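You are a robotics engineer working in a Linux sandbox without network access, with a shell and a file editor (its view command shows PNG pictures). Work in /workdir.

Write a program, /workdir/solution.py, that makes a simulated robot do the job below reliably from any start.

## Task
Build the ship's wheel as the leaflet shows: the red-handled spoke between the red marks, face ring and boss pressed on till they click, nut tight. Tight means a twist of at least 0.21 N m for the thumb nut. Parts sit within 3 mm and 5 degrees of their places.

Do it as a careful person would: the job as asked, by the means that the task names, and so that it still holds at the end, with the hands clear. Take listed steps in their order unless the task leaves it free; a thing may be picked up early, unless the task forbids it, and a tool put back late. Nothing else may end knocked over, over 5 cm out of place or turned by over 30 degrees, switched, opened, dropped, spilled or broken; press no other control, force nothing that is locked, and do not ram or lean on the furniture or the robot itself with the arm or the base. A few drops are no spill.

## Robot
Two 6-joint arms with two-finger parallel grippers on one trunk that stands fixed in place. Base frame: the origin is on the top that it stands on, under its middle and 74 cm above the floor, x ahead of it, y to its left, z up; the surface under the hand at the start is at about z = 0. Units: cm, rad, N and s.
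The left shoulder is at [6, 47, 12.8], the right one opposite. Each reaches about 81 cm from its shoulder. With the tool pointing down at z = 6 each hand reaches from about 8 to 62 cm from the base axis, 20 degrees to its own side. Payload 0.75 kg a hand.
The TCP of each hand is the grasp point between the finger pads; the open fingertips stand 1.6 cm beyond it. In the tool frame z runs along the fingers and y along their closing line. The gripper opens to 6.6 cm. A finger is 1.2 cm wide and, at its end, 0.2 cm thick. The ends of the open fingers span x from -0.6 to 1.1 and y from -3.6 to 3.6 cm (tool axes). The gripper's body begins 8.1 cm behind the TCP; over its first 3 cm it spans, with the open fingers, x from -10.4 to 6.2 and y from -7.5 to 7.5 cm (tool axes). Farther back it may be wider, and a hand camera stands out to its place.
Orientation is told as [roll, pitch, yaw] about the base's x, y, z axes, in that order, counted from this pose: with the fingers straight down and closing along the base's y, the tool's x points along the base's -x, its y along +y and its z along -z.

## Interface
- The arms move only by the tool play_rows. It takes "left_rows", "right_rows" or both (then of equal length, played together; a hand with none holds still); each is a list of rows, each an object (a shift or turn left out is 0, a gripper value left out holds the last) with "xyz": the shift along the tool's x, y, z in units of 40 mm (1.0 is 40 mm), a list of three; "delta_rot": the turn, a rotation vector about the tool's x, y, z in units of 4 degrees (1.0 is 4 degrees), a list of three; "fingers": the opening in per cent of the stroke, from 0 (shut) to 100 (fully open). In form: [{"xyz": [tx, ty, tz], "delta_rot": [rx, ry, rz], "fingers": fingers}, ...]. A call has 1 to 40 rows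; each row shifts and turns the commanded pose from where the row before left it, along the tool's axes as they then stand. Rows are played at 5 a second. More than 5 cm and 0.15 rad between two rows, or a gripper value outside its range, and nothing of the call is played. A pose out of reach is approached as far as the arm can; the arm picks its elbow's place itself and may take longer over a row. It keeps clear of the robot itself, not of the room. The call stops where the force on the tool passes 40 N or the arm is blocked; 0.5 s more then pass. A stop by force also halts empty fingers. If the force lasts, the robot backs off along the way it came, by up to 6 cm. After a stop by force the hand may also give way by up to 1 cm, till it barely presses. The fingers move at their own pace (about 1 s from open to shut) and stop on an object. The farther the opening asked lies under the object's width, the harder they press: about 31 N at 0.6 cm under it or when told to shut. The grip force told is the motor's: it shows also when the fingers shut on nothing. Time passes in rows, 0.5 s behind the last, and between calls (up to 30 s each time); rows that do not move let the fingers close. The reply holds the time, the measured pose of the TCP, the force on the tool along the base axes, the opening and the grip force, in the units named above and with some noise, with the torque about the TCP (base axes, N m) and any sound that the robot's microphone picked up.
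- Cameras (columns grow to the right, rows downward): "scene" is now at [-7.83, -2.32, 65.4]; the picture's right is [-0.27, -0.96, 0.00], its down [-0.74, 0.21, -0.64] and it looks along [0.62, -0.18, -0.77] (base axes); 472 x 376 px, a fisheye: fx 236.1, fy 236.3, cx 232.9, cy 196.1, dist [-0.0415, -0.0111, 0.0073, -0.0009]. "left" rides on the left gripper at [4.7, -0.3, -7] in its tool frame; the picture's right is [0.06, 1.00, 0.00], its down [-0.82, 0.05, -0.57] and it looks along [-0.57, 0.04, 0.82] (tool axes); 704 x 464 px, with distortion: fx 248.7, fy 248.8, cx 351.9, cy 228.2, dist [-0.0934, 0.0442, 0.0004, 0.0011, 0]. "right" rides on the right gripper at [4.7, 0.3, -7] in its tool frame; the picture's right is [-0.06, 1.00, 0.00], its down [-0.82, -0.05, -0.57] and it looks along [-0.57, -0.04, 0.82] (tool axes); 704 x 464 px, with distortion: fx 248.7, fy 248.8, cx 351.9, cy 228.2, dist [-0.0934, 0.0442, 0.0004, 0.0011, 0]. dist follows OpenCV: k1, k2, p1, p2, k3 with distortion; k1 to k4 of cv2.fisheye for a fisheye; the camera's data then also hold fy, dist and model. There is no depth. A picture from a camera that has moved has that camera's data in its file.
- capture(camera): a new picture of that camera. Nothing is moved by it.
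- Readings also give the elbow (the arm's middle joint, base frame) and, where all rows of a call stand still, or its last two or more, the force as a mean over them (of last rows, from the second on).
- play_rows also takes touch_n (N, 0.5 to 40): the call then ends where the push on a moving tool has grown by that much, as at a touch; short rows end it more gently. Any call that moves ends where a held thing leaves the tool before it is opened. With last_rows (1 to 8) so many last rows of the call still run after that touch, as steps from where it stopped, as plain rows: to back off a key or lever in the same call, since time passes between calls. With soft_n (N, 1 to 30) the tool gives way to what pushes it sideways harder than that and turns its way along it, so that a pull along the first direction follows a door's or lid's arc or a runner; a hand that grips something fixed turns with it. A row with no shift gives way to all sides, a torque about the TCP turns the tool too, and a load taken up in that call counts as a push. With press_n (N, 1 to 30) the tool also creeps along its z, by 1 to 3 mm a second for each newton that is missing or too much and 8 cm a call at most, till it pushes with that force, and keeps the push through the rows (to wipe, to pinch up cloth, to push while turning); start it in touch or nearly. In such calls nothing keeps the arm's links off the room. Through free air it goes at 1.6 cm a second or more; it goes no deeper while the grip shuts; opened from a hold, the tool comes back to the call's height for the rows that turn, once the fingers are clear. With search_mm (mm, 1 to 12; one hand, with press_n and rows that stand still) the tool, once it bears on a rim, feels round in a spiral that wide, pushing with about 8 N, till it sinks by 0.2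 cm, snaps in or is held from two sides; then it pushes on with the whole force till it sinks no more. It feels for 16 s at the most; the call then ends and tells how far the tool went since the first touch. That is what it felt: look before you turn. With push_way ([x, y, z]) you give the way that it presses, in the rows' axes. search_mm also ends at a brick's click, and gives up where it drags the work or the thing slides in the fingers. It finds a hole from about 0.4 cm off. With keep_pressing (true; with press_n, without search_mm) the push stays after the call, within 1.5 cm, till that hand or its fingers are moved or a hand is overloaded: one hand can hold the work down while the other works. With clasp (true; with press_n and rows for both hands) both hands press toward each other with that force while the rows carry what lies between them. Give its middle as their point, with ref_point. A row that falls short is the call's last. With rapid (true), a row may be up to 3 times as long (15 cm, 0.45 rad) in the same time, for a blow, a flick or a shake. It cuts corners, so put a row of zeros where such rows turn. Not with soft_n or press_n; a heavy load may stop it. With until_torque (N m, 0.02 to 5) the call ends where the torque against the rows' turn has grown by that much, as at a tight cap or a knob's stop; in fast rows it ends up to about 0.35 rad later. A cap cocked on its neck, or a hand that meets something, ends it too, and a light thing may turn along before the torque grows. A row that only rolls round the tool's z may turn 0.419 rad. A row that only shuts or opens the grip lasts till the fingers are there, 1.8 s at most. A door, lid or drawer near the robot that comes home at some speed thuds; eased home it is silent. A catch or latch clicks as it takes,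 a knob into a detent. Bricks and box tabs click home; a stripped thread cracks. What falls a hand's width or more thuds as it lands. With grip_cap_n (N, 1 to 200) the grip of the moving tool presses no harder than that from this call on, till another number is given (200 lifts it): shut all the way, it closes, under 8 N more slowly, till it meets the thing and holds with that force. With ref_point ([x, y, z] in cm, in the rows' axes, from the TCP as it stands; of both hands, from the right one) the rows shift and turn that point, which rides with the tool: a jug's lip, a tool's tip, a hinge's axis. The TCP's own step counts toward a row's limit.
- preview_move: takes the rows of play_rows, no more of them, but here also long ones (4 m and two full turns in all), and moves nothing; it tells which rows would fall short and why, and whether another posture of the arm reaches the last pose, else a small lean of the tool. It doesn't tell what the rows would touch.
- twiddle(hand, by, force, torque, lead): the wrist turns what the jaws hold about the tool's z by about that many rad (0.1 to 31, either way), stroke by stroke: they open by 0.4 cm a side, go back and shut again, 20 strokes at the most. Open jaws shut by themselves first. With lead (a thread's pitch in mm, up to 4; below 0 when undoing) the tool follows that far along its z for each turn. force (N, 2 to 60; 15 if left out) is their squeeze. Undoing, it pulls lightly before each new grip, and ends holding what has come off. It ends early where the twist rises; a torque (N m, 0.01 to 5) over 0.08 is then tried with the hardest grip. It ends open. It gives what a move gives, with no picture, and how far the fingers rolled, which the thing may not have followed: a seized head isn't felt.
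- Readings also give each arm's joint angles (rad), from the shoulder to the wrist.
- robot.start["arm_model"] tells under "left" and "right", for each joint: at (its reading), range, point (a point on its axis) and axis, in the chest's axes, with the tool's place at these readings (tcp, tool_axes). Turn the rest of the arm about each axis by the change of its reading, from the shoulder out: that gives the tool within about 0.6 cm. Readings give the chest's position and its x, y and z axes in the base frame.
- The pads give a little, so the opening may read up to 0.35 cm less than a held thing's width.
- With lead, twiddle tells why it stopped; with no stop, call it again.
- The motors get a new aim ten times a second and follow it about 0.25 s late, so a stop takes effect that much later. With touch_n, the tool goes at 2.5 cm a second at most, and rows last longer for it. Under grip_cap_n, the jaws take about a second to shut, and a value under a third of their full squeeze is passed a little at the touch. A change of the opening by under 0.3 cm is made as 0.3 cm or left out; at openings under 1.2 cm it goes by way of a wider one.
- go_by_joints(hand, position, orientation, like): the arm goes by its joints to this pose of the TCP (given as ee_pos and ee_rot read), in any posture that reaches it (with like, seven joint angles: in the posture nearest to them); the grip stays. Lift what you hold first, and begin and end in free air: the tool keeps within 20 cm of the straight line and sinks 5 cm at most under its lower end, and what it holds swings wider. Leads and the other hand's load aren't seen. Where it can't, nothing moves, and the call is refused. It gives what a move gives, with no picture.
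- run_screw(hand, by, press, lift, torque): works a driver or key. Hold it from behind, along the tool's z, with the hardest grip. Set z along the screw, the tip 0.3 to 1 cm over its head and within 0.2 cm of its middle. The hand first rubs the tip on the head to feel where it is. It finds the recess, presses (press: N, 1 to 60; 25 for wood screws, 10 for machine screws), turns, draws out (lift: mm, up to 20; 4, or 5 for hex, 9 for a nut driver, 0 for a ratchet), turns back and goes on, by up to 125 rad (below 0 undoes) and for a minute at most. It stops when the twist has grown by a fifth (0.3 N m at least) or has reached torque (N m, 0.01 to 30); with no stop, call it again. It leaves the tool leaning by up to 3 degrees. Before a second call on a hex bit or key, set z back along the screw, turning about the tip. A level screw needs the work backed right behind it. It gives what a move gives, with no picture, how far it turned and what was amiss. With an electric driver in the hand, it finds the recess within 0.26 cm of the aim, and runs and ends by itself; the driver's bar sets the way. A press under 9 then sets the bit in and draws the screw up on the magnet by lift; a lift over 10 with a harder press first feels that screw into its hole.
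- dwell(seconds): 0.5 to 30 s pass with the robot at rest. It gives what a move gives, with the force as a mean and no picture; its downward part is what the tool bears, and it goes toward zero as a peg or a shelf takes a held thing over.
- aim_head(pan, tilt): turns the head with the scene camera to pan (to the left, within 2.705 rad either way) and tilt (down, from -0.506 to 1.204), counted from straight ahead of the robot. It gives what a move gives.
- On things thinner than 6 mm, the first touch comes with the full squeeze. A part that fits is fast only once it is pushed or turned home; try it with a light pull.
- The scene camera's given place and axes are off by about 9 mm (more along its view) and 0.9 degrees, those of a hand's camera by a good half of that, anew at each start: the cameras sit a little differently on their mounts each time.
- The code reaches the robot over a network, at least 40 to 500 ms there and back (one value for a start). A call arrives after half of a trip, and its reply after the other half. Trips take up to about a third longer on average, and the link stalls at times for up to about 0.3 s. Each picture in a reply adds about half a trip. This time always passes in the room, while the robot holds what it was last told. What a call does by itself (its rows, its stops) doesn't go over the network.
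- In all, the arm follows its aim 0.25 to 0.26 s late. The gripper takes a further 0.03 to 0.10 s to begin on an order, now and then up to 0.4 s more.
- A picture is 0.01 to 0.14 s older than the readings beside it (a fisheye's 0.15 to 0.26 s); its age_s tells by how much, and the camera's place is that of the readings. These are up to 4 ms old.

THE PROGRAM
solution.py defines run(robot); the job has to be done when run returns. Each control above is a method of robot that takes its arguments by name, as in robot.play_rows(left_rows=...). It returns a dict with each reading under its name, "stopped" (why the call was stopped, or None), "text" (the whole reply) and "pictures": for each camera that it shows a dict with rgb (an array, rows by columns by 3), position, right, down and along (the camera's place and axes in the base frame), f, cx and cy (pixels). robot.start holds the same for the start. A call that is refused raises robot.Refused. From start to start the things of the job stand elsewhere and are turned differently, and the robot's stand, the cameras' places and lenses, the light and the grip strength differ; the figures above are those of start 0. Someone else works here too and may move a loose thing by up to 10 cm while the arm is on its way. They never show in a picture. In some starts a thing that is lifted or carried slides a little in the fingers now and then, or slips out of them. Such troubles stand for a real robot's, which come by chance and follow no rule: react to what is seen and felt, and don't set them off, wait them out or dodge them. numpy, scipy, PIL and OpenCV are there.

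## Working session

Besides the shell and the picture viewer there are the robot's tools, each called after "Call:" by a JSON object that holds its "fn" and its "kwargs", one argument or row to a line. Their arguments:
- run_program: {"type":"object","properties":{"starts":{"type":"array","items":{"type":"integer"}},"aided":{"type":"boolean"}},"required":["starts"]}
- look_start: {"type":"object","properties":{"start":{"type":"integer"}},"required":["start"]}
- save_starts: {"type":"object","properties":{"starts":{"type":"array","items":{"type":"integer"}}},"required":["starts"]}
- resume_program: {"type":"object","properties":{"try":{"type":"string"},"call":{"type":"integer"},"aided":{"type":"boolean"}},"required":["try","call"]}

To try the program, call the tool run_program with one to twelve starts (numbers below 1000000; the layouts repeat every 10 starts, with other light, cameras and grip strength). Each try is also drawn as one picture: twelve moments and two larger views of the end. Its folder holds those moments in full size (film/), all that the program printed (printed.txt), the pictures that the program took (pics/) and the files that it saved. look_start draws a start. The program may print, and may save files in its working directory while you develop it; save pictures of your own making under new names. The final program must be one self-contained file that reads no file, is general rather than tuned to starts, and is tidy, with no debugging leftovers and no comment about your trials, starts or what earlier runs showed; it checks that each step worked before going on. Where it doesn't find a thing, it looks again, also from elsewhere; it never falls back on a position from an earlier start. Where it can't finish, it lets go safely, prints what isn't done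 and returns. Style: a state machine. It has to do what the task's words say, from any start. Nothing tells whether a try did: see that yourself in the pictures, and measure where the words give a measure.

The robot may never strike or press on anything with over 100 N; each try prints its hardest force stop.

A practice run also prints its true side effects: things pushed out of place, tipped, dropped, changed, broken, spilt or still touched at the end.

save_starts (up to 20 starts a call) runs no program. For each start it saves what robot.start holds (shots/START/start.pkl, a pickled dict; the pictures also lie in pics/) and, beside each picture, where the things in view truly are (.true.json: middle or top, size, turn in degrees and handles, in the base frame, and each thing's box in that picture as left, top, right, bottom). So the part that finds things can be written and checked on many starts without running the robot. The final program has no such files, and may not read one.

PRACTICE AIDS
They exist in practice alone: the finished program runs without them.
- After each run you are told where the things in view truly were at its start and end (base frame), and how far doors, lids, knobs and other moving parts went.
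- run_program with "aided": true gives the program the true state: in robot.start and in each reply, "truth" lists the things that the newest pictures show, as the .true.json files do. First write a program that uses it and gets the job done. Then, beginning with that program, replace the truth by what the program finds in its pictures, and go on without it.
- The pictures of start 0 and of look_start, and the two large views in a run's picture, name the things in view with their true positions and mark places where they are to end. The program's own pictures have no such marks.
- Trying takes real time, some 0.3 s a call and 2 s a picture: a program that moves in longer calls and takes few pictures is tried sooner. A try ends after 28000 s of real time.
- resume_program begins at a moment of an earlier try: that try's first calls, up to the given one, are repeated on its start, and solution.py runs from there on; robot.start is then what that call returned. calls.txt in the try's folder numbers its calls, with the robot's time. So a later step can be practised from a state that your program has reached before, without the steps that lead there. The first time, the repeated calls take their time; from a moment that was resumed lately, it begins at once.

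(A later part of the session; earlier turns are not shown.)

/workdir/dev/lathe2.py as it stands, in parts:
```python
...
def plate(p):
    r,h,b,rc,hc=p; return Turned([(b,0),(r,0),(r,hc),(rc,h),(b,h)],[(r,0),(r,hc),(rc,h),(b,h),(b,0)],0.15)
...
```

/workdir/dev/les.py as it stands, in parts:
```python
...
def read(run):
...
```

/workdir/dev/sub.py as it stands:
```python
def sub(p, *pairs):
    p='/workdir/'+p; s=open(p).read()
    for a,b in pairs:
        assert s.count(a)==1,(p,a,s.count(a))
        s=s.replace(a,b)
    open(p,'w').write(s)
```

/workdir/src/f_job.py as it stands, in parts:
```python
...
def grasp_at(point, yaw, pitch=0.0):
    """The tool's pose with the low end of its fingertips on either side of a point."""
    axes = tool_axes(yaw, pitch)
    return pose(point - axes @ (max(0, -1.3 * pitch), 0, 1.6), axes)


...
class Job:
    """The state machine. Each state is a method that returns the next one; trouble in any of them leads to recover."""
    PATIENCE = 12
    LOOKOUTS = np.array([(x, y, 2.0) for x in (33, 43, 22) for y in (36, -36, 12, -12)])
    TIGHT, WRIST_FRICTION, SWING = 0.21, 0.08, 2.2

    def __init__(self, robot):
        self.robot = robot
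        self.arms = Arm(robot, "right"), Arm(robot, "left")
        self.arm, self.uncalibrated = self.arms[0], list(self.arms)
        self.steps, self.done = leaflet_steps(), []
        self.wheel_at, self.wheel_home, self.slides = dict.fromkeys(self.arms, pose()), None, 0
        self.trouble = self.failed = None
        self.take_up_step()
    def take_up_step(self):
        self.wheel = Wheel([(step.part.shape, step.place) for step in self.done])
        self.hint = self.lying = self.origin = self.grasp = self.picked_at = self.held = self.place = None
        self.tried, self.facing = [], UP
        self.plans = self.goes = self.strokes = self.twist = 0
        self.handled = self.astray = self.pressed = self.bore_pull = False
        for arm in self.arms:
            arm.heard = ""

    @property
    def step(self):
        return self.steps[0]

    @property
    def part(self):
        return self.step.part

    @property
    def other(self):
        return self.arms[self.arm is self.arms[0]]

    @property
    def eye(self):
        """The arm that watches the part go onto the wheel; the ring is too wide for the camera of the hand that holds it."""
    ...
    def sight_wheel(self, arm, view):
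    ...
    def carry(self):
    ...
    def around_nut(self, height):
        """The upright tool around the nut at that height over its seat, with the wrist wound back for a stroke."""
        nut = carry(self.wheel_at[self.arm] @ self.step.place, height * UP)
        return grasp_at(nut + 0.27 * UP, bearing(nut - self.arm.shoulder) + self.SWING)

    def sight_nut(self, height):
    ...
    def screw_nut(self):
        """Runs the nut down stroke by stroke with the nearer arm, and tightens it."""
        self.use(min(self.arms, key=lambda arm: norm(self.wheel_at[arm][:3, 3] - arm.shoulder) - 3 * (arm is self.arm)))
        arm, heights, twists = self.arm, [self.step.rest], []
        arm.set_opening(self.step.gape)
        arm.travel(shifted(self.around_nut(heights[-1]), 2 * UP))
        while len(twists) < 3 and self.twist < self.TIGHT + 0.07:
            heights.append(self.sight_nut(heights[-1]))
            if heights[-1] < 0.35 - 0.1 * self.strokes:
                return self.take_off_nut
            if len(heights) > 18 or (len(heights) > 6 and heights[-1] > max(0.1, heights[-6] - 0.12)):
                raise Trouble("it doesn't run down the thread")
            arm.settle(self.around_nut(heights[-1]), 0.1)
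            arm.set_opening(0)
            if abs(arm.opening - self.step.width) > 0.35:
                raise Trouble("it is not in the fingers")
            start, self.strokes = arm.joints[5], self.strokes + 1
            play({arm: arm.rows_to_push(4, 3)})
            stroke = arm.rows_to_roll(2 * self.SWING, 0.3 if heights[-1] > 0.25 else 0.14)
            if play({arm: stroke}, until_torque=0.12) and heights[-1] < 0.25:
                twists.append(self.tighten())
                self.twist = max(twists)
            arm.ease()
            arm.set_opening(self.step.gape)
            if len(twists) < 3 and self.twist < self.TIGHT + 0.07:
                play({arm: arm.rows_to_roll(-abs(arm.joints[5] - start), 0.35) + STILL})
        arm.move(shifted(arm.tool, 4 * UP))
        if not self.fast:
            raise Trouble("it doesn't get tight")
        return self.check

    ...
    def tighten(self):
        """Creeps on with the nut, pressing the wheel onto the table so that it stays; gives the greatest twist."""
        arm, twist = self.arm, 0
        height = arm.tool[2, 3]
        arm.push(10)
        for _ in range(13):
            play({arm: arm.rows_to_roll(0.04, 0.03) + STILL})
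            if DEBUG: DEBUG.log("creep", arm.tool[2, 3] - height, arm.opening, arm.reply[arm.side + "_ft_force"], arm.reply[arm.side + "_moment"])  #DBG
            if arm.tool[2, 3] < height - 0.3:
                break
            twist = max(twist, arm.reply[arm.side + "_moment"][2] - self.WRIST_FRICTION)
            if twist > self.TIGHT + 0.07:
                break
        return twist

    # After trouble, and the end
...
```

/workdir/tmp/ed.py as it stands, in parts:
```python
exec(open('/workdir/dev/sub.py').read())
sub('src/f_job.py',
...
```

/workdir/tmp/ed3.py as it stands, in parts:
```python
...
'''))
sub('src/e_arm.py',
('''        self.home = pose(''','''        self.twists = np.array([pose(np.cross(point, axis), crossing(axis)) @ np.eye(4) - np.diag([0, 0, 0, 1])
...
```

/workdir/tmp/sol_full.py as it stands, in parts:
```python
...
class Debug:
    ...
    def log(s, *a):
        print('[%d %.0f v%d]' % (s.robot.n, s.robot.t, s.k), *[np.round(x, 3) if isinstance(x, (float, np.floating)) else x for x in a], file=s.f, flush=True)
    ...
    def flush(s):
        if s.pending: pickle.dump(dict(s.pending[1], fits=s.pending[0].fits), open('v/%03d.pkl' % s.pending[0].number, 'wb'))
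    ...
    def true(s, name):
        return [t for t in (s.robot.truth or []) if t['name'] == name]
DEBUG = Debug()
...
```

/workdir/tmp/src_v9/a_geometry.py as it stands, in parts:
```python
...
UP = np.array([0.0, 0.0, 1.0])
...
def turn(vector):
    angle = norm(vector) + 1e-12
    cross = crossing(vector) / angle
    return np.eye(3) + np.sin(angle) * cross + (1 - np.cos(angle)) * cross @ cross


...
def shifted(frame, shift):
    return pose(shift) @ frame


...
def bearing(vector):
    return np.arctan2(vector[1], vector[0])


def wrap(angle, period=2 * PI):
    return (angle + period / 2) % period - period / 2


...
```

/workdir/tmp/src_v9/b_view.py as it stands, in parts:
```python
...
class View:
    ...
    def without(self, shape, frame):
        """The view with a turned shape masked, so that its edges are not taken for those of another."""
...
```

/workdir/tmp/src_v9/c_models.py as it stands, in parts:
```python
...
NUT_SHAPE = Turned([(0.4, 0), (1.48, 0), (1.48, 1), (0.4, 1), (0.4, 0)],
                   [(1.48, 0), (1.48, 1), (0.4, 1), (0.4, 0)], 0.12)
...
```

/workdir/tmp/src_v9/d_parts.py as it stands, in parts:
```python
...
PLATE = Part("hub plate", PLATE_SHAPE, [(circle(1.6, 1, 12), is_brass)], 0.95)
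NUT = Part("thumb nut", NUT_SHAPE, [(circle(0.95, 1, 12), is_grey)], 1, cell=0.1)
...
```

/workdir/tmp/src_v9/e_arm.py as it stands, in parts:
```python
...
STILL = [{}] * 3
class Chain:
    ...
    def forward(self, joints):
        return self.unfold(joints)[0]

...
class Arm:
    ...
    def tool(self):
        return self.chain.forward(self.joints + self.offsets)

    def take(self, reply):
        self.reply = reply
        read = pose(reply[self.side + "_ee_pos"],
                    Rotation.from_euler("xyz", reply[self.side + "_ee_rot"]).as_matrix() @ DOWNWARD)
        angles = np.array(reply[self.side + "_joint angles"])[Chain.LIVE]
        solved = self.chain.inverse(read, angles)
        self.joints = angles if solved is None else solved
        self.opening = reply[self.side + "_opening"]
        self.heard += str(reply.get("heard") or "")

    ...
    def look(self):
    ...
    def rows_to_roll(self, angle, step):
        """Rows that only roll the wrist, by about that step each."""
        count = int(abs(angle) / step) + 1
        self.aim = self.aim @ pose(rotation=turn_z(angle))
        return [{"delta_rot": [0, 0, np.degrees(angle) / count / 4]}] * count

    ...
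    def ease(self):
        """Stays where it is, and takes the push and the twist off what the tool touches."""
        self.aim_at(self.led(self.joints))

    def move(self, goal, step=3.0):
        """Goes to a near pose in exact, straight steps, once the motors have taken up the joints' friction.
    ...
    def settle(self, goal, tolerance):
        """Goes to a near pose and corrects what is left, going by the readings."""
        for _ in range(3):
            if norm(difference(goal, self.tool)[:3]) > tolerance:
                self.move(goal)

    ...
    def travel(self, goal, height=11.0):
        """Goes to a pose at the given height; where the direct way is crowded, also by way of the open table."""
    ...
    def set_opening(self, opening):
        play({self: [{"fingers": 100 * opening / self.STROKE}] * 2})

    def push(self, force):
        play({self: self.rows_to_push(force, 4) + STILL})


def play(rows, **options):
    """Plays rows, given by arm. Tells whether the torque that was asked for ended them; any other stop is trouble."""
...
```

```bash
cd /workdir && cat dev/silent.py; cat runs/053_start1088/solution.py | head -60; sed -n 160,300p src/f_job.py; cat build.py
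```

```text
class Long(list):
    def __len__(s): return 11
def run(robot):
    spy = DEBUG.wrap(robot)
    if 'arm_model' not in robot.start:
        spy.start = dict(pickle.load(open('/workdir/shots/%d/start.pkl' % SAVED, 'rb')), **robot.start)
    spy.start = dict(spy.start, pictures=robot.capture(camera='scene')['pictures'])
    job = Job(spy)
    job.done, job.steps = Long(job.steps[8:11]), job.steps[11:]
    job.take_up_step(); job.handled = job.pressed = True; job.hint = np.array([29.7, 1.6, 5.4])
    job.uncalibrated = job.uncalibrated[:1]
    try: job.run()
    finally: DEBUG.flush()
import numpy as np
def run(robot):
    def show(tag, r, look=True):
        t = ''
        if look:
            c = robot.capture(camera='left')
            t = [(x['name'][:5], x['centre'], x['yaw'], x['tilt']) for x in c.get('truth') or [] if x['name'] in ('thumb nut', 'hub plate', 'wheel back')]
        print(tag, r['left_ee_pos'], r['left_ee_rot'], 'q', r['left_joint angles'][6], 'F', r['left_ft_force'], 'M', r['left_moment'], r['left_opening'], r['left_grip_force'], r['stopped'], r.get('heard'), t, flush=True)
    def roll(a, step=.03, **k):
        n = int(abs(a) / step) + 1
        return robot.play_rows(left_rows=[{'delta_rot': [0, 0, np.degrees(a) / n / 4]}] * n + [{}] * 3, **k)
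    show('start', robot.start)
    show('dwell', robot.dwell(seconds=1))
    for i in range(4): show('back', roll(-.04), i == 3)
    for i in range(8): show('on', roll(.04), i % 2)
    for i in range(3): show('back', roll(-.06), False)
    show('open', robot.play_rows(left_rows=[{'fingers': 73}] * 2))
    for rep in range(2):
        show('up', robot.play_rows(left_rows=[{'xyz': [0, 0, -.08 * (rep == 0)]}] + [{}] * 3))
        show('wind', roll(-4.4, .35))
        show('shut', robot.play_rows(left_rows=[{'fingers': 0}] * 2))
        for i in range(11):
            r = roll(.4, .1, until_torque=.15); show('turn', r)
            if r['stopped']: break
        if r['stopped']:
            for i in range(8): show('creep', roll(.04), i % 2)
            break
        show('open', robot.play_rows(left_rows=[{'fingers': 73}] * 2))

    def find_wheel(self):
        picture = self.robot.start["pictures"]["scene"]
        if self.trouble:
            for arm in self.arms:
                park(arm)
            self.robot.aim_head(pan=(0, 0.35, -0.35)[self.step.setbacks % 3], tilt=0.95)
            picture = self.robot.capture(camera="scene")["pictures"]["scene"]
        middle = self.wheel.sweep(View(picture), (28, 0), 30, 0, 1)[0][:3, 3]
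        self.note_wheel(self.arm, level(middle, bearing(self.wheel_at[self.arm][:, 0])))
        if self.wheel_home is None:
            self.wheel_home = middle
        return self.calibrate if self.uncalibrated else self.survey

    def note_wheel(self, arm, frame):
        """The arms' calibrations differ a little, so each keeps the wheel's pose as it saw it, until the wheel moves."""
        change = offset(self.wheel_at[arm], frame)
        moved_away = norm(change[:2]) > 3.5 or abs(change[5]) > 0.15
        self.wheel_at.update(dict.fromkeys(self.arms if moved_away else [arm], frame))

    def calibrate(self):
        """Calibrates one arm: its camera by its fingers, then its joints by the wheel as seen from several sides."""
        arm = self.uncalibrated[0]
        self.use(arm)
        park(arm)
        views, openings = [], []
        for opening in (2.5, Arm.STROKE):
            arm.set_opening(opening)
            views.insert(0, arm.look())
            openings.insert(0, arm.opening)
        if arm.calibrate_mount(views, openings) < 0.6:
            arm.travel(pose((30, (10 + 3 * self.step.setbacks) * arm.sign, 20), tool_axes(0)), 16)
            raise Trouble("the fingers can't be made out")
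        sightings, yaw_seen, arm.offsets = [], None, np.zeros(6)
        for yaw, distance in ((0, 26), (-1.5, 20), (-2.4, 16), (0.1, 14), (1.2, 18)):
            middle = self.wheel_at[arm][:3, 3]
            goal = viewpoint(arm, middle + 3 * UP, distance, yaw * arm.sign)
            if goal is not None:
                arm.travel(goal, 14)
                view = arm.look()
                fit = self.wheel.find(view, middle, yaw_seen)
                if fit.good():
                    sightings.append((view.joints, inv(view.pose) @ fit.pose))
                    if not arm.calibrate_joints(sightings):
                        raise WheelLost("the sightings of the wheel don't agree")
                    self.note_wheel(arm, arm.tool @ arm.mount @ sightings[-1][1])
                    yaw_seen = bearing(self.wheel_at[arm][:, 0])
                if DEBUG: DEBUG.log("sighting", arm.side, fit.quality, self.wheel_at[arm][:3, 3])  #DBG
        if len(sightings) < 3:
            self.uncalibrated.reverse()
            raise WheelLost("the wheel can't be made out")
        self.uncalibrated.remove(arm)
        return self.make_room

    def make_room(self):
        """A wheel that has been shifted is slid back by its stud to where it lay, so that the handles have room."""
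        arm = self.arm
        way = (self.wheel_home - self.wheel_at[arm][:3, 3]) * [1, 1, 0]
        if norm(way) > 4 and self.slides < 2 and len(self.done) <= 8 and not self.handled:
            stud = carry(self.wheel_at[arm], 4.5 * UP)
            goal = easiest(arm, upright_grasps(arm, stud), way)
            if goal is not None:
                self.slides += 1
                arm.set_opening(3.5)
                arm.travel(shifted(goal, 4 * UP))
                self.sight_wheel(arm, arm.look())
                arm.move(shifted(goal, carry(self.wheel_at[arm], 4.5 * UP) - stud), step=1.2)
                arm.set_opening(0)
                if not 0.35 < arm.opening < 1.1:
                    raise WheelLost("the wheel's stud is not in the fingers")
                arm.move(shifted(arm.tool, way), step=1.2)
                self.note_wheel(arm, shifted(self.wheel_at[arm], way))
                arm.ease()
                arm.set_opening(3.5)
                return self.survey
        return self.calibrate if self.uncalibrated else self.find_part

    def sight_wheel(self, arm, view):
        before = self.wheel_at[arm]
        fit = self.wheel.follow(view, before)
        if not fit.good(0.6, 80):
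            fit = max(fit, self.wheel.find(view, before[:3, 3], bearing(before[:, 0])), key=Fit.merit)
        if DEBUG: DEBUG.log("wheel", fit.quality, fit.count, DEBUG.mm(offset(before, fit.pose)), DEBUG.brief(self.wheel))  #DBG
        if not fit.good(0.5, 80) or tilt(fit.pose) > 0.1:
            raise WheelLost("the wheel is not where it was")
        self.note_wheel(arm, fit.pose)

    def seen_in_place(self, step, arm, view):
        """Whether a view shows a part in its place or, as long as it isn't fastened, resting just over it."""
        place = self.wheel_at[arm] @ step.place
        rest = step.rest if step is self.step and not self.fast else 0
        guesses = [shifted(place, height * UP) for height in sorted({0, rest / 2, rest})]
        fit = max(step.part.fit(view, guesses, 4),
                  *(fit_outline(view, step.part.shape, guess, np.repeat([0.03, 0.002], 3), (3, 2, 2)) for guess in guesses),
                  key=Fit.merit)
        miss = offset(place, fit.pose)
        if DEBUG: DEBUG.log("in place?", step.part.name, fit.quality, fit.count, DEBUG.mm(miss), DEBUG.brief(step.part, step))  #DBG
        return (step.part.confirms(view, fit) and norm(miss[:2]) < 0.25 and -0.7 < miss[2] < rest + 0.35
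                and norm(miss[3:]) < (0.03 if step.part is RING else 0.06))

    def sight_ring(self, view):
        """Masks a ring that lies on the wheel out of a view. Off its pins it is astray and has to be taken off."""
        place = self.wheel_at[self.arm] @ self.step.place
        fits = RING.find_all(view, place[:3, 3], 22, lambda frame: norm((frame - place)[:3, 3]) < 22)
        if not fits:
            return view
        frame = max(fits, key=Fit.merit).pose
        miss, self.hint = offset(place, frame), frame[:3, 3]
        if DEBUG: DEBUG.log("astray?", DEBUG.mm(miss), DEBUG.brief(RING))  #DBG
        self.astray = not self.fast and (norm(miss[:2]) > 0.6 or norm([*miss[3:5], wrap(miss[5], PI / 2)]) > 0.06)
        return view.without(RING_SHAPE, frame)

    def survey(self):
        """Looks the wheel over. Spokes that have left their slots are taken up again."""
        arm = self.arm
        self.use(arm)
        arm.set_opening(Arm.STROKE)
        unseen, placed = [] if len(self.done) > 8 or self.fast else list(self.done), self.fast
        for yaw, distance in ((0, 22), (-1.6, 20), (1.2, 20), (-2.6, 20)):
            goal = viewpoint(arm, self.wheel_at[arm][:3, 3] + 3 * UP, distance, yaw * arm.sign)
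            if goal is not None:
                arm.travel(goal, 14)
                view, self.astray = arm.look(), False
                bare = self.sight_ring(view) if self.part is RING and self.handled else view
                if self.astray and not placed:
                    return self.find_part
                self.sight_wheel(arm, bare)
                unseen = [step for step in unseen if not self.seen_in_place(step, arm, view)]
                placed = placed or (self.handled and self.seen_in_place(self.step, arm, view))
                if not unseen and (placed or yaw or not self.handled):
                    break
        if unseen:
            self.done = [step for step in self.done if step not in unseen]
            self.steps = unseen + self.steps
            self.take_up_step()
            self.hint, self.handled = (self.wheel_at[arm] @ self.step.place)[:3, 3], True
            raise Trouble("it has left its slot")
        return self.fasten if placed else self.make_room

    # Taking a part

"""build.py [dev file ...]: with files, a practice build; without, the final one."""
import sys, glob, re
text = ''.join(open(f).read() for f in sorted(glob.glob('/workdir/src/*.py')))
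if len(sys.argv) > 1:
    text += '\n\n' + open('/workdir/dev/debug.py').read()
    for f in sys.argv[1:]: text += '\n\n' + open('/workdir/dev/' + f).read()
else:
    text = ''.join(l for l in text.splitlines(True) if not l.rstrip().endswith('#DBG'))
    assert 'DEBUG' not in text
compile(text, 'solution.py', 'exec')
open('/workdir/solution.py', 'w').write(text)
print(len(text.splitlines()), 'lines')
```

```bash
cd /workdir && cat > /tmp/edit1.py <<'EOF'
exec(open('/workdir/dev/sub.py').read())
sub('src/e_arm.py', ('''    def take(self, reply):
''', '''    @property
    def torque(self):
        """What the wrist's motor spends on rolling the tool, its own friction included."""
        return -self.chain.forward(self.joints)[:3, 2] @ self.reply[self.side + "_moment"]

    def take(self, reply):
'''))
sub('src/f_job.py',
('''        nut = carry(self.wheel_at[self.arm] @ self.step.place, height * UP)
        return grasp_at(nut + 0.27 * UP, bearing(nut - self.arm.shoulder) + self.SWING)
''', '''        tips = carry(self.wheel_at[self.arm] @ self.step.place, max(height + 0.35, 0.55) * UP)
        return grasp_at(tips, bearing(tips - self.arm.shoulder) + self.SWING)

    def room_over_plate(self):
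        """How far the lowest corner of the fingertips is from the hub plate."""
        corners = np.array(list(product((-0.17, 0.81), (-self.arm.opening / 2, self.arm.opening / 2), [1.6])))
        return carry(inv(self.wheel_at[self.arm] @ self.step.place) @ self.arm.tool, corners)[:, 2].min()
'''),
('''        while len(twists) < 3 and self.twist < self.TIGHT + 0.07:
''', '''        while len(twists) < 6 and self.twist < self.FIRM:
'''),
('''            if len(twists) < 3 and self.twist < self.TIGHT + 0.07:
''', '''            if len(twists) < 6 and self.twist < self.FIRM:
'''),
('''    TIGHT, WRIST_FRICTION, SWING = 0.21, 0.08, 2.2
''', '''    TIGHT, FIRM, WRIST_FRICTION, SWING = 0.21, 0.28, 0.08, 2.2
'''),
('''        """Creeps on with the nut, pressing the wheel onto the table so that it stays; gives the greatest twist."""
        arm, twist = self.arm, 0
        height = arm.tool[2, 3]
        arm.push(10)
        for _ in range(13):
            play({arm: arm.rows_to_roll(0.04, 0.03) + STILL})
            if DEBUG: DEBUG.log("creep", arm.tool[2, 3] - height, arm.opening, arm.reply[arm.side + "_ft_force"], arm.reply[arm.side + "_moment"])  #DBG
            if arm.tool[2, 3] < height - 0.3:
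                break
            twist = max(twist, arm.reply[arm.side + "_moment"][2] - self.WRIST_FRICTION)
            if twist > self.TIGHT + 0.07:
                break
        return twist
''', '''        """Creeps on with the nut, pressing the wheel onto the table so that it stays; gives the twist that it bears.

        Fingertips that have slid down onto the plate rub on it, and the twist then tells nothing about the nut.
        """
        arm, twists = self.arm, [0, 0]
        arm.push(10)
        while len(twists) < 16 and min(twists[-2:]) < self.FIRM and self.room_over_plate() > 0.05:
            play({arm: arm.rows_to_roll(0.04, 0.03) + STILL})
            twists.append(arm.torque - self.WRIST_FRICTION)
            if DEBUG: DEBUG.log("creep", self.room_over_plate(), arm.torque, arm.opening, arm.reply[arm.side + "_ft_force"], arm.reply[arm.side + "_moment"])  #DBG
        self.sight_wheel(arm, arm.look().without(NUT_SHAPE, self.wheel_at[arm] @ self.step.place))
        if DEBUG: DEBUG.log("room", self.room_over_plate(), DEBUG.brief(NUT), DEBUG.brief(PLATE), DEBUG.brief(self.wheel))  #DBG
        return min(twists[-2:]) if self.room_over_plate() > 0.08 else 0
'''))
EOF
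python3 /tmp/edit1.py
cat > dev/tight.py <<'EOF'
class Tighter(Job):
    """Plate and nut only; after the program's own tightening, goes on to record torque against the nut's turn."""
    PATIENCE = 6
    def __init__(s, robot):
        super().__init__(robot)
        s.steps = s.steps[9:11]; s.take_up_step(); s.turned = 0; s.yaw = None
    def note(s):
        n, w = DEBUG.true('thumb nut'), DEBUG.true('wheel back')
        if not (n and w): return
        yaw = n[0]['yaw'] - w[0]['yaw']
        if s.yaw is not None: s.turned += (s.yaw - yaw + 30) % 360 - 30
        s.yaw = yaw
    def sight_nut(s, height):
        h = super().sight_nut(height); s.note(); DEBUG.log('turned', s.turned); return h
    def probe(s, tag, count):
        arm = s.arm
        for k in range(count):
            play({arm: arm.rows_to_roll(0.04, 0.03) + STILL}); t, r = arm.torque, s.room_over_plate()
            s.sight_wheel(arm, arm.look().without(NUT_SHAPE, s.wheel_at[arm] @ s.step.place)); s.note()
            print(tag, 'torque %.2f room %.2f seen %.2f' % (t, r, s.room_over_plate()), 'q %.3f' % arm.joints[5], 'turned', s.turned, 'open', arm.opening, 'Fz', arm.reply[arm.side + '_ft_force'][2], 'wheel', DEBUG.true('wheel back')[0]['yaw'], arm.heard)
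            if t > .5 or s.room_over_plate() < .03: break
    def tighten(s):
        r0 = s.room_over_plate(); t = super().tighten(); s.note()
        print('tighten', s.arm.side, 'strokes', s.strokes, 'room before %.2f after %.2f twist %.2f' % (r0, s.room_over_plate(), t), 'turned', s.turned)
        return t
    def finish(s):
        arm = s.arm
        arm.set_opening(s.step.gape); arm.travel(shifted(s.around_nut(0), 2 * UP))
        s.sight_nut(0); arm.settle(s.around_nut(0), .1); arm.set_opening(0); arm.push(10); s.probe('  retest', 14)
        arm.ease(); arm.set_opening(s.step.gape); arm.move(shifted(arm.tool, 4 * UP))
def run(robot):
    job = Tighter(DEBUG.wrap(robot))
    try: job.run()
    finally: DEBUG.flush()
EOF
python3 build.py tight.py
```

```text
2047 lines
```

Call:
{"fn": "run_program", "kwargs": {
  "starts": [1088,116,121,118],
  "aided": true
}}

```text
start 1088: the program ran to its end; ended at 421 s after 354 calls; force stops 2, the hardest at 46 N; side effects: none; picture: runs/054_start1088/film.png
truly, at the start (base frame, cm): wheel back middle [32.4, 2.8, 3.1], turned -35.0 degrees; red handled spoke middle [30.0, 30.1, 2.3], turned -100.0 degrees; spoke middle [29.4, 26.3, 2.3], turned -100.0 degrees; spoke middle [28.7, 22.6, 2.3], turned -100.0 degrees; spoke middle [33.4, 48.8, 2.3], turned -100.0 degrees; spoke middle [32.7, 45.0, 2.3], turned -100.0 degrees; spoke middle [32.0, 41.3, 2.3], turned -100.0 degrees; spoke middle [31.4, 37.5, 2.3], turned -100.0 degrees; spoke middle [30.7, 33.8, 2.3], turned -100.0 degrees; hub plate middle [30.9, -33.2, 1.4], turned -88.0 degrees; face ring middle [30.1, -28.7, 2.2], turned 74.0 degrees; thumb nut middle [35.9, -48.6, 1.4], turned -88.0 degrees; red boss middle [26.3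, -47.2, 1.8], turned -174.0 degrees; leaflet middle [59.4, 2.6, 13.3], turned -94.0 degrees; wheel parts board middle [31.0, -37.2, 0.8], turned -88.0 degrees; wheel parts board middle [30.5, 35.9, 1.3], turned -100.0 degrees
truly, at the end (base frame, cm): wheel back middle [32.4, 2.8, 3.1], turned -35.0 degrees; red handled spoke middle [30.0, 30.1, 2.3], turned -100.0 degrees; spoke middle [29.4, 26.3, 2.3], turned -100.0 degrees; spoke middle [28.7, 22.6, 2.3], turned -100.0 degrees; spoke middle [33.4, 48.8, 2.3], turned -100.0 degrees; spoke middle [32.7, 45.0, 2.3], turned -100.0 degrees; spoke middle [32.0, 41.3, 2.3], turned -100.0 degrees; spoke middle [31.4, 37.5, 2.3], turned -100.0 degrees; spoke middle [30.7, 33.8, 2.3], turned -100.0 degrees; hub plate middle [30.9, -33.0, 1.4], turned -89.0 degrees; face ring middle [29.1, -28.9, 2.1], turned 83.0 degrees; thumb nut middle [35.9, -48.6, 1.4], turned -88.0 degrees; red boss middle [26.4, -47.2, 1.8], turned -174.0 degrees; wheel parts board middle [31.1, -37.2, 0.8], turned -88.0 degrees; wheel parts board middle [30.5, 35.9, 1.3], turned -100.0 degrees; leaflet middle [59.4, 2.6, 13.3], turned -94.0 degrees
Setback with the hub plate: a move was stopped: stopped (right hand): the force on the tool passed its limit at 46 N (the readings are from after the stop); the commanded pose is now the measured one.
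Setback with the hub plate: something is in the way of the fingers.
Setback with the hub plate: something is in the way of the fingers.
Setback with the hub plate: something is in the way of the fingers.
Setback with the hub plate: something is in the way of the fingers.
Setback with the hub plate: a move was stopped: stopped (right hand): the force on the tool passed its limit at 42 N (the readings are from after the stop); the commanded pose is now the measured one.
Not done: hub plate, thumb nut.

start 116: the program ran to its end; ended at 568 s after 390 calls; force stops 0; side effects: none; picture: runs/054_start116/film.png
truly, at the start (base frame, cm): wheel back middle [34.9, 1.8, 3.1], turned 157.0 degrees; red handled spoke middle [32.9, 30.3, 2.3], turned -89.0 degrees; spoke middle [32.9, 26.5, 2.3], turned -89.0 degrees; spoke middle [33.0, 22.7, 2.3], turned -89.0 degrees; spoke middle [32.7, 49.3, 2.3], turned -89.0 degrees; spoke middle [32.7, 45.5, 2.3], turned -89.0 degrees; spoke middle [32.8, 41.7, 2.3], turned -89.0 degrees; spoke middle [32.8, 37.9, 2.3], turned -89.0 degrees; spoke middle [32.9, 34.1, 2.3], turned -89.0 degrees; hub plate middle [31.0, -31.2, 1.4], turned -94.0 degrees; face ring middle [29.9, -28.4, 2.2], turned 170.0 degrees; thumb nut middle [34.5, -46.9, 1.4], turned -94.0 degrees; red boss middle [25.5, -46.3, 1.8], turned -94.0 degrees; leaflet middle [59.5, -1.5, 13.3], turned -90.0 degrees; wheel parts board middle [30.8, -35.1, 0.8], turned -94.0 degrees; wheel parts board middle [32.3, 36.1, 1.3], turned -89.0 degrees
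truly, at the end (base frame, cm): wheel back middle [34.7, 1.6, 3.1], turned 157.0 degrees; red handled spoke middle [32.9, 30.3, 2.3], turned -89.0 degrees; spoke middle [32.9, 26.5, 2.3], turned -89.0 degrees; spoke middle [33.0, 22.7, 2.3], turned -89.0 degrees; spoke middle [32.7, 49.3, 2.3], turned -89.0 degrees; spoke middle [32.7, 45.5, 2.3], turned -89.0 degrees; spoke middle [32.8, 41.7, 2.3], turned -89.0 degrees; spoke middle [32.8, 37.9, 2.3], turned -89.0 degrees; spoke middle [32.9, 34.1, 2.3], turned -89.0 degrees; hub plate middle [34.8, 1.6, 3.9], turned -87.0 degrees; face ring middle [29.9, -28.4, 2.2], turned 170.0 degrees; thumb nut middle [34.7, 1.6, 4.8], turned -122.0 degrees; red boss middle [25.5, -46.3, 1.8], turned -94.0 degrees; wheel parts board middle [32.3, 36.1, 1.3], turned -89.0 degrees; leaflet middle [59.5, -1.5, 13.3], turned -90.0 degrees; wheel parts board middle [30.8, -35.1, 0.8], turned -94.0 degrees
tighten right strokes 9 room before 0.46 after 0.05 twist 0.00 turned 2186.0
tighten right strokes 10 room before 0.49 after 0.11 twist 0.32 turned 2192.0
  retest torque 0.27 room 0.73 seen 0.74 q -2.167 turned 2192.0 open 2.86 Fz 11.7 wheel 157.0 
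  retest torque 0.12 room 0.64 seen 0.64 q -2.106 turned 2192.0 open 2.86 Fz 19.0 wheel 157.0 
  retest torque 0.21 room 0.62 seen 0.61 q -2.078 turned 2192.0 open 2.86 Fz 13.4 wheel 157.0 
  retest torque 0.08 room 0.55 seen 0.55 q -2.030 turned 2192.0 open 2.86 Fz 17.6 wheel 157.0 
  retest torque 0.13 room 0.51 seen 0.51 q -1.991 turned 2192.0 open 2.86 Fz 11.1 wheel 157.0 
  retest torque 0.04 room 0.44 seen 0.44 q -1.944 turned 2192.0 open 2.84 Fz 14.5 wheel 157.0 
  retest torque 0.09 room 0.42 seen 0.41 q -1.906 turned 2192.0 open 2.82 Fz 12.8 wheel 157.0 
  retest torque 0.09 room 0.36 seen 0.36 q -1.869 turned 2192.0 open 2.79 Fz 17.5 wheel 157.0 
  retest torque 0.24 room 0.32 seen 0.32 q -1.839 turned 2192.0 open 2.79 Fz 13.4 wheel 157.0 
  retest torque 0.33 room 0.29 seen 0.29 q -1.807 turned 2193.0 open 2.82 Fz 7.4 wheel 157.0 
  retest torque 0.39 room 0.26 seen 0.26 q -1.767 turned 2193.0 open 2.82 Fz 16.2 wheel 157.0 
  retest torque 0.47 room 0.25 seen 0.26 q -1.740 turned 2194.0 open 2.82 Fz 13.5 wheel 157.0 
  retest torque 0.42 room 0.22 seen 0.23 q -1.688 turned 2194.0 open 2.84 Fz 15.7 wheel 157.0 
  retest torque 0.40 room 0.22 seen 0.23 q -1.649 turned 2195.0 open 2.86 Fz 12.0 wheel 157.0

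start 121: the program ran to its end; ended at 417 s after 330 calls; force stops 0; side effects: none; picture: runs/054_start121/film.png
truly, at the start (base frame, cm): wheel back middle [24.8, 1.0, 3.1], turned 76.0 degrees; red handled spoke middle [37.0, 30.9, 2.3], turned -91.0 degrees; spoke middle [37.0, 27.1, 2.3], turned -91.0 degrees; spoke middle [36.9, 23.3, 2.3], turned -91.0 degrees; spoke middle [37.4, 49.9, 2.3], turned -91.0 degrees; spoke middle [37.3, 46.1, 2.3], turned -91.0 degrees; spoke middle [37.3, 42.3, 2.3], turned -91.0 degrees; spoke middle [37.2, 38.5, 2.3], turned -91.0 degrees; spoke middle [37.1, 34.7, 2.3], turned -91.0 degrees; hub plate middle [31.7, -29.7, 1.4], turned -92.0 degrees; face ring middle [31.7, -29.7, 2.2], turned -92.0 degrees; thumb nut middle [35.6, -46.4, 1.4], turned 76.0 degrees; red boss middle [28.2, -45.6, 1.8], turned -32.0 degrees; wheel parts board middle [31.6, -33.7, 0.8], turned -92.0 degrees; wheel parts board middle [36.6, 36.7, 1.3], turned -91.0 degrees; leaflet middle [58.9, -8.4, 13.3], turned -86.0 degrees
truly, at the end (base frame, cm): wheel back middle [24.7, 0.9, 3.1], turned 76.0 degrees; red handled spoke middle [37.0, 30.9, 2.3], turned -91.0 degrees; spoke middle [37.0, 27.1, 2.3], turned -91.0 degrees; spoke middle [36.9, 23.3, 2.3], turned -91.0 degrees; spoke middle [37.4, 49.9, 2.3], turned -91.0 degrees; spoke middle [37.3, 46.1, 2.3], turned -91.0 degrees; spoke middle [37.3, 42.3, 2.3], turned -91.0 degrees; spoke middle [37.2, 38.5, 2.3], turned -91.0 degrees; spoke middle [37.1, 34.7, 2.3], turned -91.0 degrees; hub plate middle [24.7, 0.9, 3.9], turned -73.0 degrees; face ring middle [31.7, -29.7, 2.2], turned -92.0 degrees; thumb nut middle [24.7, 0.9, 4.8], turned 57.0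 degrees; red boss middle [28.2, -45.6, 1.8], turned -32.0 degrees; wheel parts board middle [36.6, 36.7, 1.3], turned -91.0 degrees; leaflet middle [58.9, -8.4, 13.3], turned -86.0 degrees; wheel parts board middle [31.6, -33.7, 0.8], turned -92.0 degrees
tighten right strokes 9 room before 0.51 after 0.22 twist 0.33 turned 2191.0
  retest torque 0.39 room 0.31 seen 0.32 q -2.127 turned 2191.0 open 2.81 Fz 14.3 wheel 76.0 
  retest torque 0.43 room 0.31 seen 0.29 q -2.094 turned 2192.0 open 2.81 Fz 11.7 wheel 76.0 
  retest torque 0.43 room 0.27 seen 0.28 q -2.054 turned 2193.0 open 2.81 Fz 13.7 wheel 76.0 
  retest torque 0.43 room 0.24 seen 0.26 q -2.014 turned 2193.0 open 2.86 Fz 13.3 wheel 76.0 
  retest torque 0.38 room 0.25 seen 0.25 q -1.973 turned 2193.0 open 2.86 Fz 17.8 wheel 76.0 
  retest torque 0.38 room 0.25 seen 0.24 q -1.927 turned 2194.0 open 2.87 Fz 13.6 wheel 76.0 
  retest torque 0.36 room 0.24 seen 0.24 q -1.891 turned 2194.0 open 2.87 Fz 10.5 wheel 76.0 
  retest torque 0.17 room 0.23 seen 0.22 q -1.832 turned 2194.0 open 2.84 Fz 10.6 wheel 76.0 
  retest torque 0.08 room 0.19 seen 0.18 q -1.793 turned 2194.0 open 2.81 Fz 16.0 wheel 76.0 
  retest torque 0.14 room 0.17 seen 0.17 q -1.757 turned 2194.0 open 2.79 Fz 14.8 wheel 76.0 
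  retest torque 0.15 room 0.13 seen 0.12 q -1.714 turned 2194.0 open 2.79 Fz 17.5 wheel 76.0 
  retest torque 0.27 room 0.11 seen 0.11 q -1.687 turned 2194.0 open 2.79 Fz 13.3 wheel 76.0 
  retest torque 0.30 room 0.11 seen 0.10 q -1.644 turned 2194.0 open 2.79 Fz 13.6 wheel 76.0 
  retest torque 0.28 room 0.09 seen 0.09 q -1.607 turned 2195.0 open 2.79 Fz 14.3 wheel 76.0

start 118: the program ran to its end; ended at 481 s after 363 calls; force stops 1, the hardest at 49 N; side effects: none; picture: runs/054_start118/film.png
truly, at the start (base frame, cm): wheel back middle [32.4, 2.8, 3.1], turned -35.0 degrees; red handled spoke middle [30.0, 30.1, 2.3], turned -100.0 degrees; spoke middle [29.4, 26.3, 2.3], turned -100.0 degrees; spoke middle [28.7, 22.6, 2.3], turned -100.0 degrees; spoke middle [33.3, 48.8, 2.3], turned -100.0 degrees; spoke middle [32.7, 45.0, 2.3], turned -100.0 degrees; spoke middle [32.0, 41.3, 2.3], turned -100.0 degrees; spoke middle [31.3, 37.5, 2.3], turned -100.0 degrees; spoke middle [30.7, 33.8, 2.3], turned -100.0 degrees; hub plate middle [30.9, -33.2, 1.4], turned -88.0 degrees; face ring middle [30.1, -28.7, 2.2], turned 74.0 degrees; thumb nut middle [35.9, -48.6, 1.4], turned -88.0 degrees; red boss middle [26.3, -47.2, 1.8], turned -174.0 degrees; leaflet middle [59.4, 2.6, 13.3], turned -94.0 degrees; wheel parts board middle [30.5, 35.9, 1.3], turned -100.0 degrees; wheel parts board middle [31.0, -37.2, 0.8], turned -88.0 degrees
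truly, at the end (base frame, cm): wheel back middle [32.4, 2.8, 3.1], turned -35.0 degrees; red handled spoke middle [30.0, 30.1, 2.3], turned -100.0 degrees; spoke middle [29.4, 26.3, 2.3], turned -100.0 degrees; spoke middle [28.7, 22.6, 2.3], turned -100.0 degrees; spoke middle [33.3, 48.8, 2.3], turned -100.0 degrees; spoke middle [32.7, 45.0, 2.3], turned -100.0 degrees; spoke middle [32.0, 41.3, 2.3], turned -100.0 degrees; spoke middle [31.3, 37.5, 2.3], turned -100.0 degrees; spoke middle [30.7, 33.8, 2.3], turned -100.0 degrees; hub plate middle [32.4, 2.8, 3.9], turned -95.0 degrees; face ring middle [30.4, -28.7, 2.2], turned 74.0 degrees; thumb nut middle [32.4, 2.8, 4.8], turned -64.0 degrees; red boss middle [26.4, -47.2, 1.8], turned -174.0 degrees; wheel parts board middle [31.0, -37.2, 0.8], turned -88.0 degrees; leaflet middle [59.4, 2.6, 13.3], turned -94.0 degrees; wheel parts board middle [30.5, 35.9, 1.3], turned -100.0 degrees
Setback with the hub plate: a move was stopped: stopped (right hand): the force on the tool passed its limit at 49 N (the readings are from after the stop); the commanded pose is now the measured one.
tighten left strokes 9 room before 0.44 after 0.38 twist 0.30 turned 2191.0
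  retest torque 0.44 room 0.25 seen 0.27 q 2.159 turned 2191.0 open 2.82 Fz 18.7 wheel -35.0 
  retest torque 0.51 room 0.25 seen 0.25 q 2.123 turned 2192.0 open 2.84 Fz 13.7 wheel -35.0
```

```bash
cd /workdir && for s in 116 121 118; do echo $s; grep -E "creep|room|turned|TROUBLE" runs/054_start$s/log.txt | tail -32 | cut -c1-170; done; grep -h "grip_force\|32\.[0-9] $" -c runs/043_start12*/mycalls.txt; for f in runs/04[1-8]*/mycalls.txt; do grep until_torque $f | tail -1 | awk '{for(i=1;i<=NF;i++) if($i=="M"){print $(i+4), $(i+5)}}'; done | sort -k2 -n | tr '\n' ';'
```

```text
116
[249 337 v37] turned 755.0
[262 357 v38] turned 1006.0
[271 374 v39] turned 1257.0
[282 392 v40] turned 1508.0
[291 408 v41] turned 1761.0
[298 426 v42] turned 2008.0
[303 439 v42] creep 0.308 -0.044 2.82 [-4.3, -7.6, 15.3] [0.16, -0.2, -0.06]
[304 441 v42] creep 0.267 0.076 2.82 [0.1, 0.5, 14.9] [-0.05, 0.05, 0.08]
[305 443 v42] creep 0.278 0.087 2.82 [-0.3, 0.2, 14.5] [-0.02, 0.06, 0.09]
[306 445 v42] creep 0.257 0.125 2.79 [-3.7, -5.6, 12.1] [0.18, -0.18, 0.11]
[307 446 v42] creep 0.208 0.14 2.79 [3.6, 6.9, 17.0] [-0.12, 0.12, 0.15]
[308 448 v42] creep 0.196 0.17 2.79 [-4.9, -8.7, 11.4] [0.25, -0.24, 0.15]
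[309 450 v42] creep 0.154 0.119 2.79 [4.6, 8.0, 18.2] [-0.14, 0.11, 0.13]
[310 452 v42] creep 0.154 0.215 2.79 [1.2, 1.5, 14.1] [0.04, -0.08, 0.21]
[311 454 v42] creep 0.122 0.242 2.79 [-5.7, -8.8, 10.7] [0.29, -0.25, 0.22]
[312 455 v42] creep 0.092 0.261 2.82 [-1.8, -2.1, 11.9] [0.22, -0.02, 0.25]
[313 457 v42] creep 0.026 0.277 2.82 [6.1, 9.5, 19.3] [-0.18, 0.11, 0.29]
[314 457 v43] room 0.053 T[0.0, 0.0, 4.8] -113/0 T[0.1, 0.0, 3.9] -87/0 T[34.7, 1.6, 3.1] 157/0
[318 464 v44] turned 2186.0
[325 476 v44] creep 0.4 -0.014 2.82 [0.0, 0.3, 16.7] [-0.16, -0.04, -0.01]
[326 477 v44] creep 0.319 0.073 2.82 [-0.6, -1.9, 15.1] [-0.03, -0.09, 0.07]
[327 479 v44] creep 0.27 0.137 2.79 [-5.1, -8.6, 12.7] [0.19, -0.23, 0.12]
[328 481 v44] creep 0.269 0.212 2.79 [-0.9, -3.1, 12.7] [0.14, -0.16, 0.2]
[329 483 v44] creep 0.257 0.227 2.79 [-4.3, -7.7, 11.1] [0.18, -0.25, 0.21]
[330 485 v44] creep 0.237 0.292 2.79 [-3.1, -5.4, 12.9] [0.12, -0.21, 0.28]
[331 486 v44] creep 0.217 0.336 2.82 [-4.2, -7.8, 11.1] [0.23, -0.22, 0.32]
[332 488 v44] creep 0.185 0.385 2.82 [-5.4, -7.8, 11.1] [0.2, -0.22, 0.37]
[333 490 v44] creep 0.09 0.358 2.82 [-0.4, -2.6, 10.7] [0.21, -0.27, 0.34]
[334 492 v44] creep 0.089 0.398 2.82 [4.0, 5.4, 14.7] [-0.06, -0.03, 0.4]
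[335 493 v44] creep 0.078 0.425 2.82 [-4.5, -8.3, 10.6] [0.24, -0.16, 0.41]
[336 493 v45] room 0.113 T[0.0, 0.0, 4.8] -119/0 T[0.1, 0.0, 3.9] -87/0 T[34.7, 1.6, 3.1] 157/0
[349 508 v47] turned 2192.0
121
[45 54 v7] == make_room hub plate 2 right
[89 108 v14] == make_room hub plate 2 left
[197 221 v28] turned 0
[206 235 v29] turned 252.0
[213 248 v30] turned 503.0
[222 262 v31] turned 755.0
[229 274 v32] turned 1006.0
[238 288 v33] turned 1257.0
[247 303 v34] turned 1509.0
[260 324 v35] turned 1760.0
[267 340 v36] turned 2011.0
[272 352 v36] creep 0.463 0.217 2.8 [-2.3, -5.5, 14.2] [0.24, 0.0, 0.22]
[273 354 v36] creep 0.445 0.17 2.8 [1.0, 2.2, 19.3] [-0.1, 0.12, 0.16]
[274 355 v36] creep 0.427 0.269 2.81 [-1.0, 2.5, 17.0] [-0.09, 0.12, 0.26]
[275 357 v36] creep 0.403 0.268 2.81 [0.2, 1.7, 17.3] [-0.08, 0.1, 0.26]
[276 359 v36] creep 0.386 0.316 2.81 [-0.5, -3.1, 16.5] [0.06, 0.09, 0.31]
[277 360 v36] creep 0.367 0.355 2.81 [2.0, 2.1, 17.6] [-0.05, 0.07, 0.35]
[278 362 v36] creep 0.298 0.358 2.83 [2.6, 4.5, 17.9] [-0.02, 0.11, 0.35]
[279 363 v36] creep 0.278 0.418 2.84 [0.6, 0.5, 15.9] [0.12, 0.0, 0.42]
[280 365 v36] creep 0.248 0.407 2.84 [-2.3, -6.1, 14.2] [0.35, 0.0, 0.41]
[281 365 v37] room 0.215 T[0.0, 0.0, 4.8] 61/0 T[0.1, 0.0, 3.9] -73/0 T[24.7, 0.9, 3.1] 76/0
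[293 381 v39] turned 2191.0
118
[45 59 v7] == make_room hub plate 2 right
[88 114 v14] == make_room hub plate 2 left
[122 159 v17] !! TROUBLE a move was stopped: stopped (right hand): the force on the tool passed its limit at 49 N (the readings are from after the stop); the commanded po
[143 182 v19] == make_room hub plate 2 right
[252 304 v34] turned 0
[263 321 v35] turned 251.0
[270 334 v36] turned 502.0
[279 349 v37] turned 753.0
[288 364 v38] turned 1005.0
[299 381 v39] turned 1255.0
[310 398 v40] turned 1506.0
[317 411 v41] turned 1756.0
[324 427 v42] turned 2007.0
[329 440 v42] creep 0.411 0.231 2.81 [-0.5, -0.9, 16.7] [0.1, -0.08, 0.23]
[330 441 v42] creep 0.41 0.287 2.81 [-2.5, 0.9, 16.3] [-0.05, -0.21, 0.3]
[331 443 v42] creep 0.39 0.328 2.81 [-2.2, 1.7, 15.6] [-0.06, -0.17, 0.34]
[332 445 v42] creep 0.381 0.38 2.81 [-2.9, 2.2, 14.8] [-0.12, -0.26, 0.4]
[333 446 v42] creep 0.373 0.411 2.82 [-2.6, 3.1, 13.5] [-0.12, -0.24, 0.43]
[334 446 v43] room 0.378 T[0.0, 0.0, 4.8] -63/0 T[0.0, -0.1, 3.9] -95/0 T[32.4, 2.8, 3.1] -35/0
[346 462 v45] turned 2191.0
0
126
102
129
138
109
122
124
0
120
2.81 28.0;2.83 28.3;2.82 29.1;2.82 29.6;2.82 29.9;2.8 32.0;2.81 32.2;2.8 32.4;2.82 32.4;2.8 32.7;2.79 32.8;2.79 32.8;2.82 32.8;2.8 32.9;2.82 32.9;2.82 32.9;2.79 33.0;2.82 33.0;2.79 33.1;2.81 33.1;2.82 33.1;2.81 33.2;2.84 33.2;2.88 33.2;2.79 33.3;2.79 33.4;
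```

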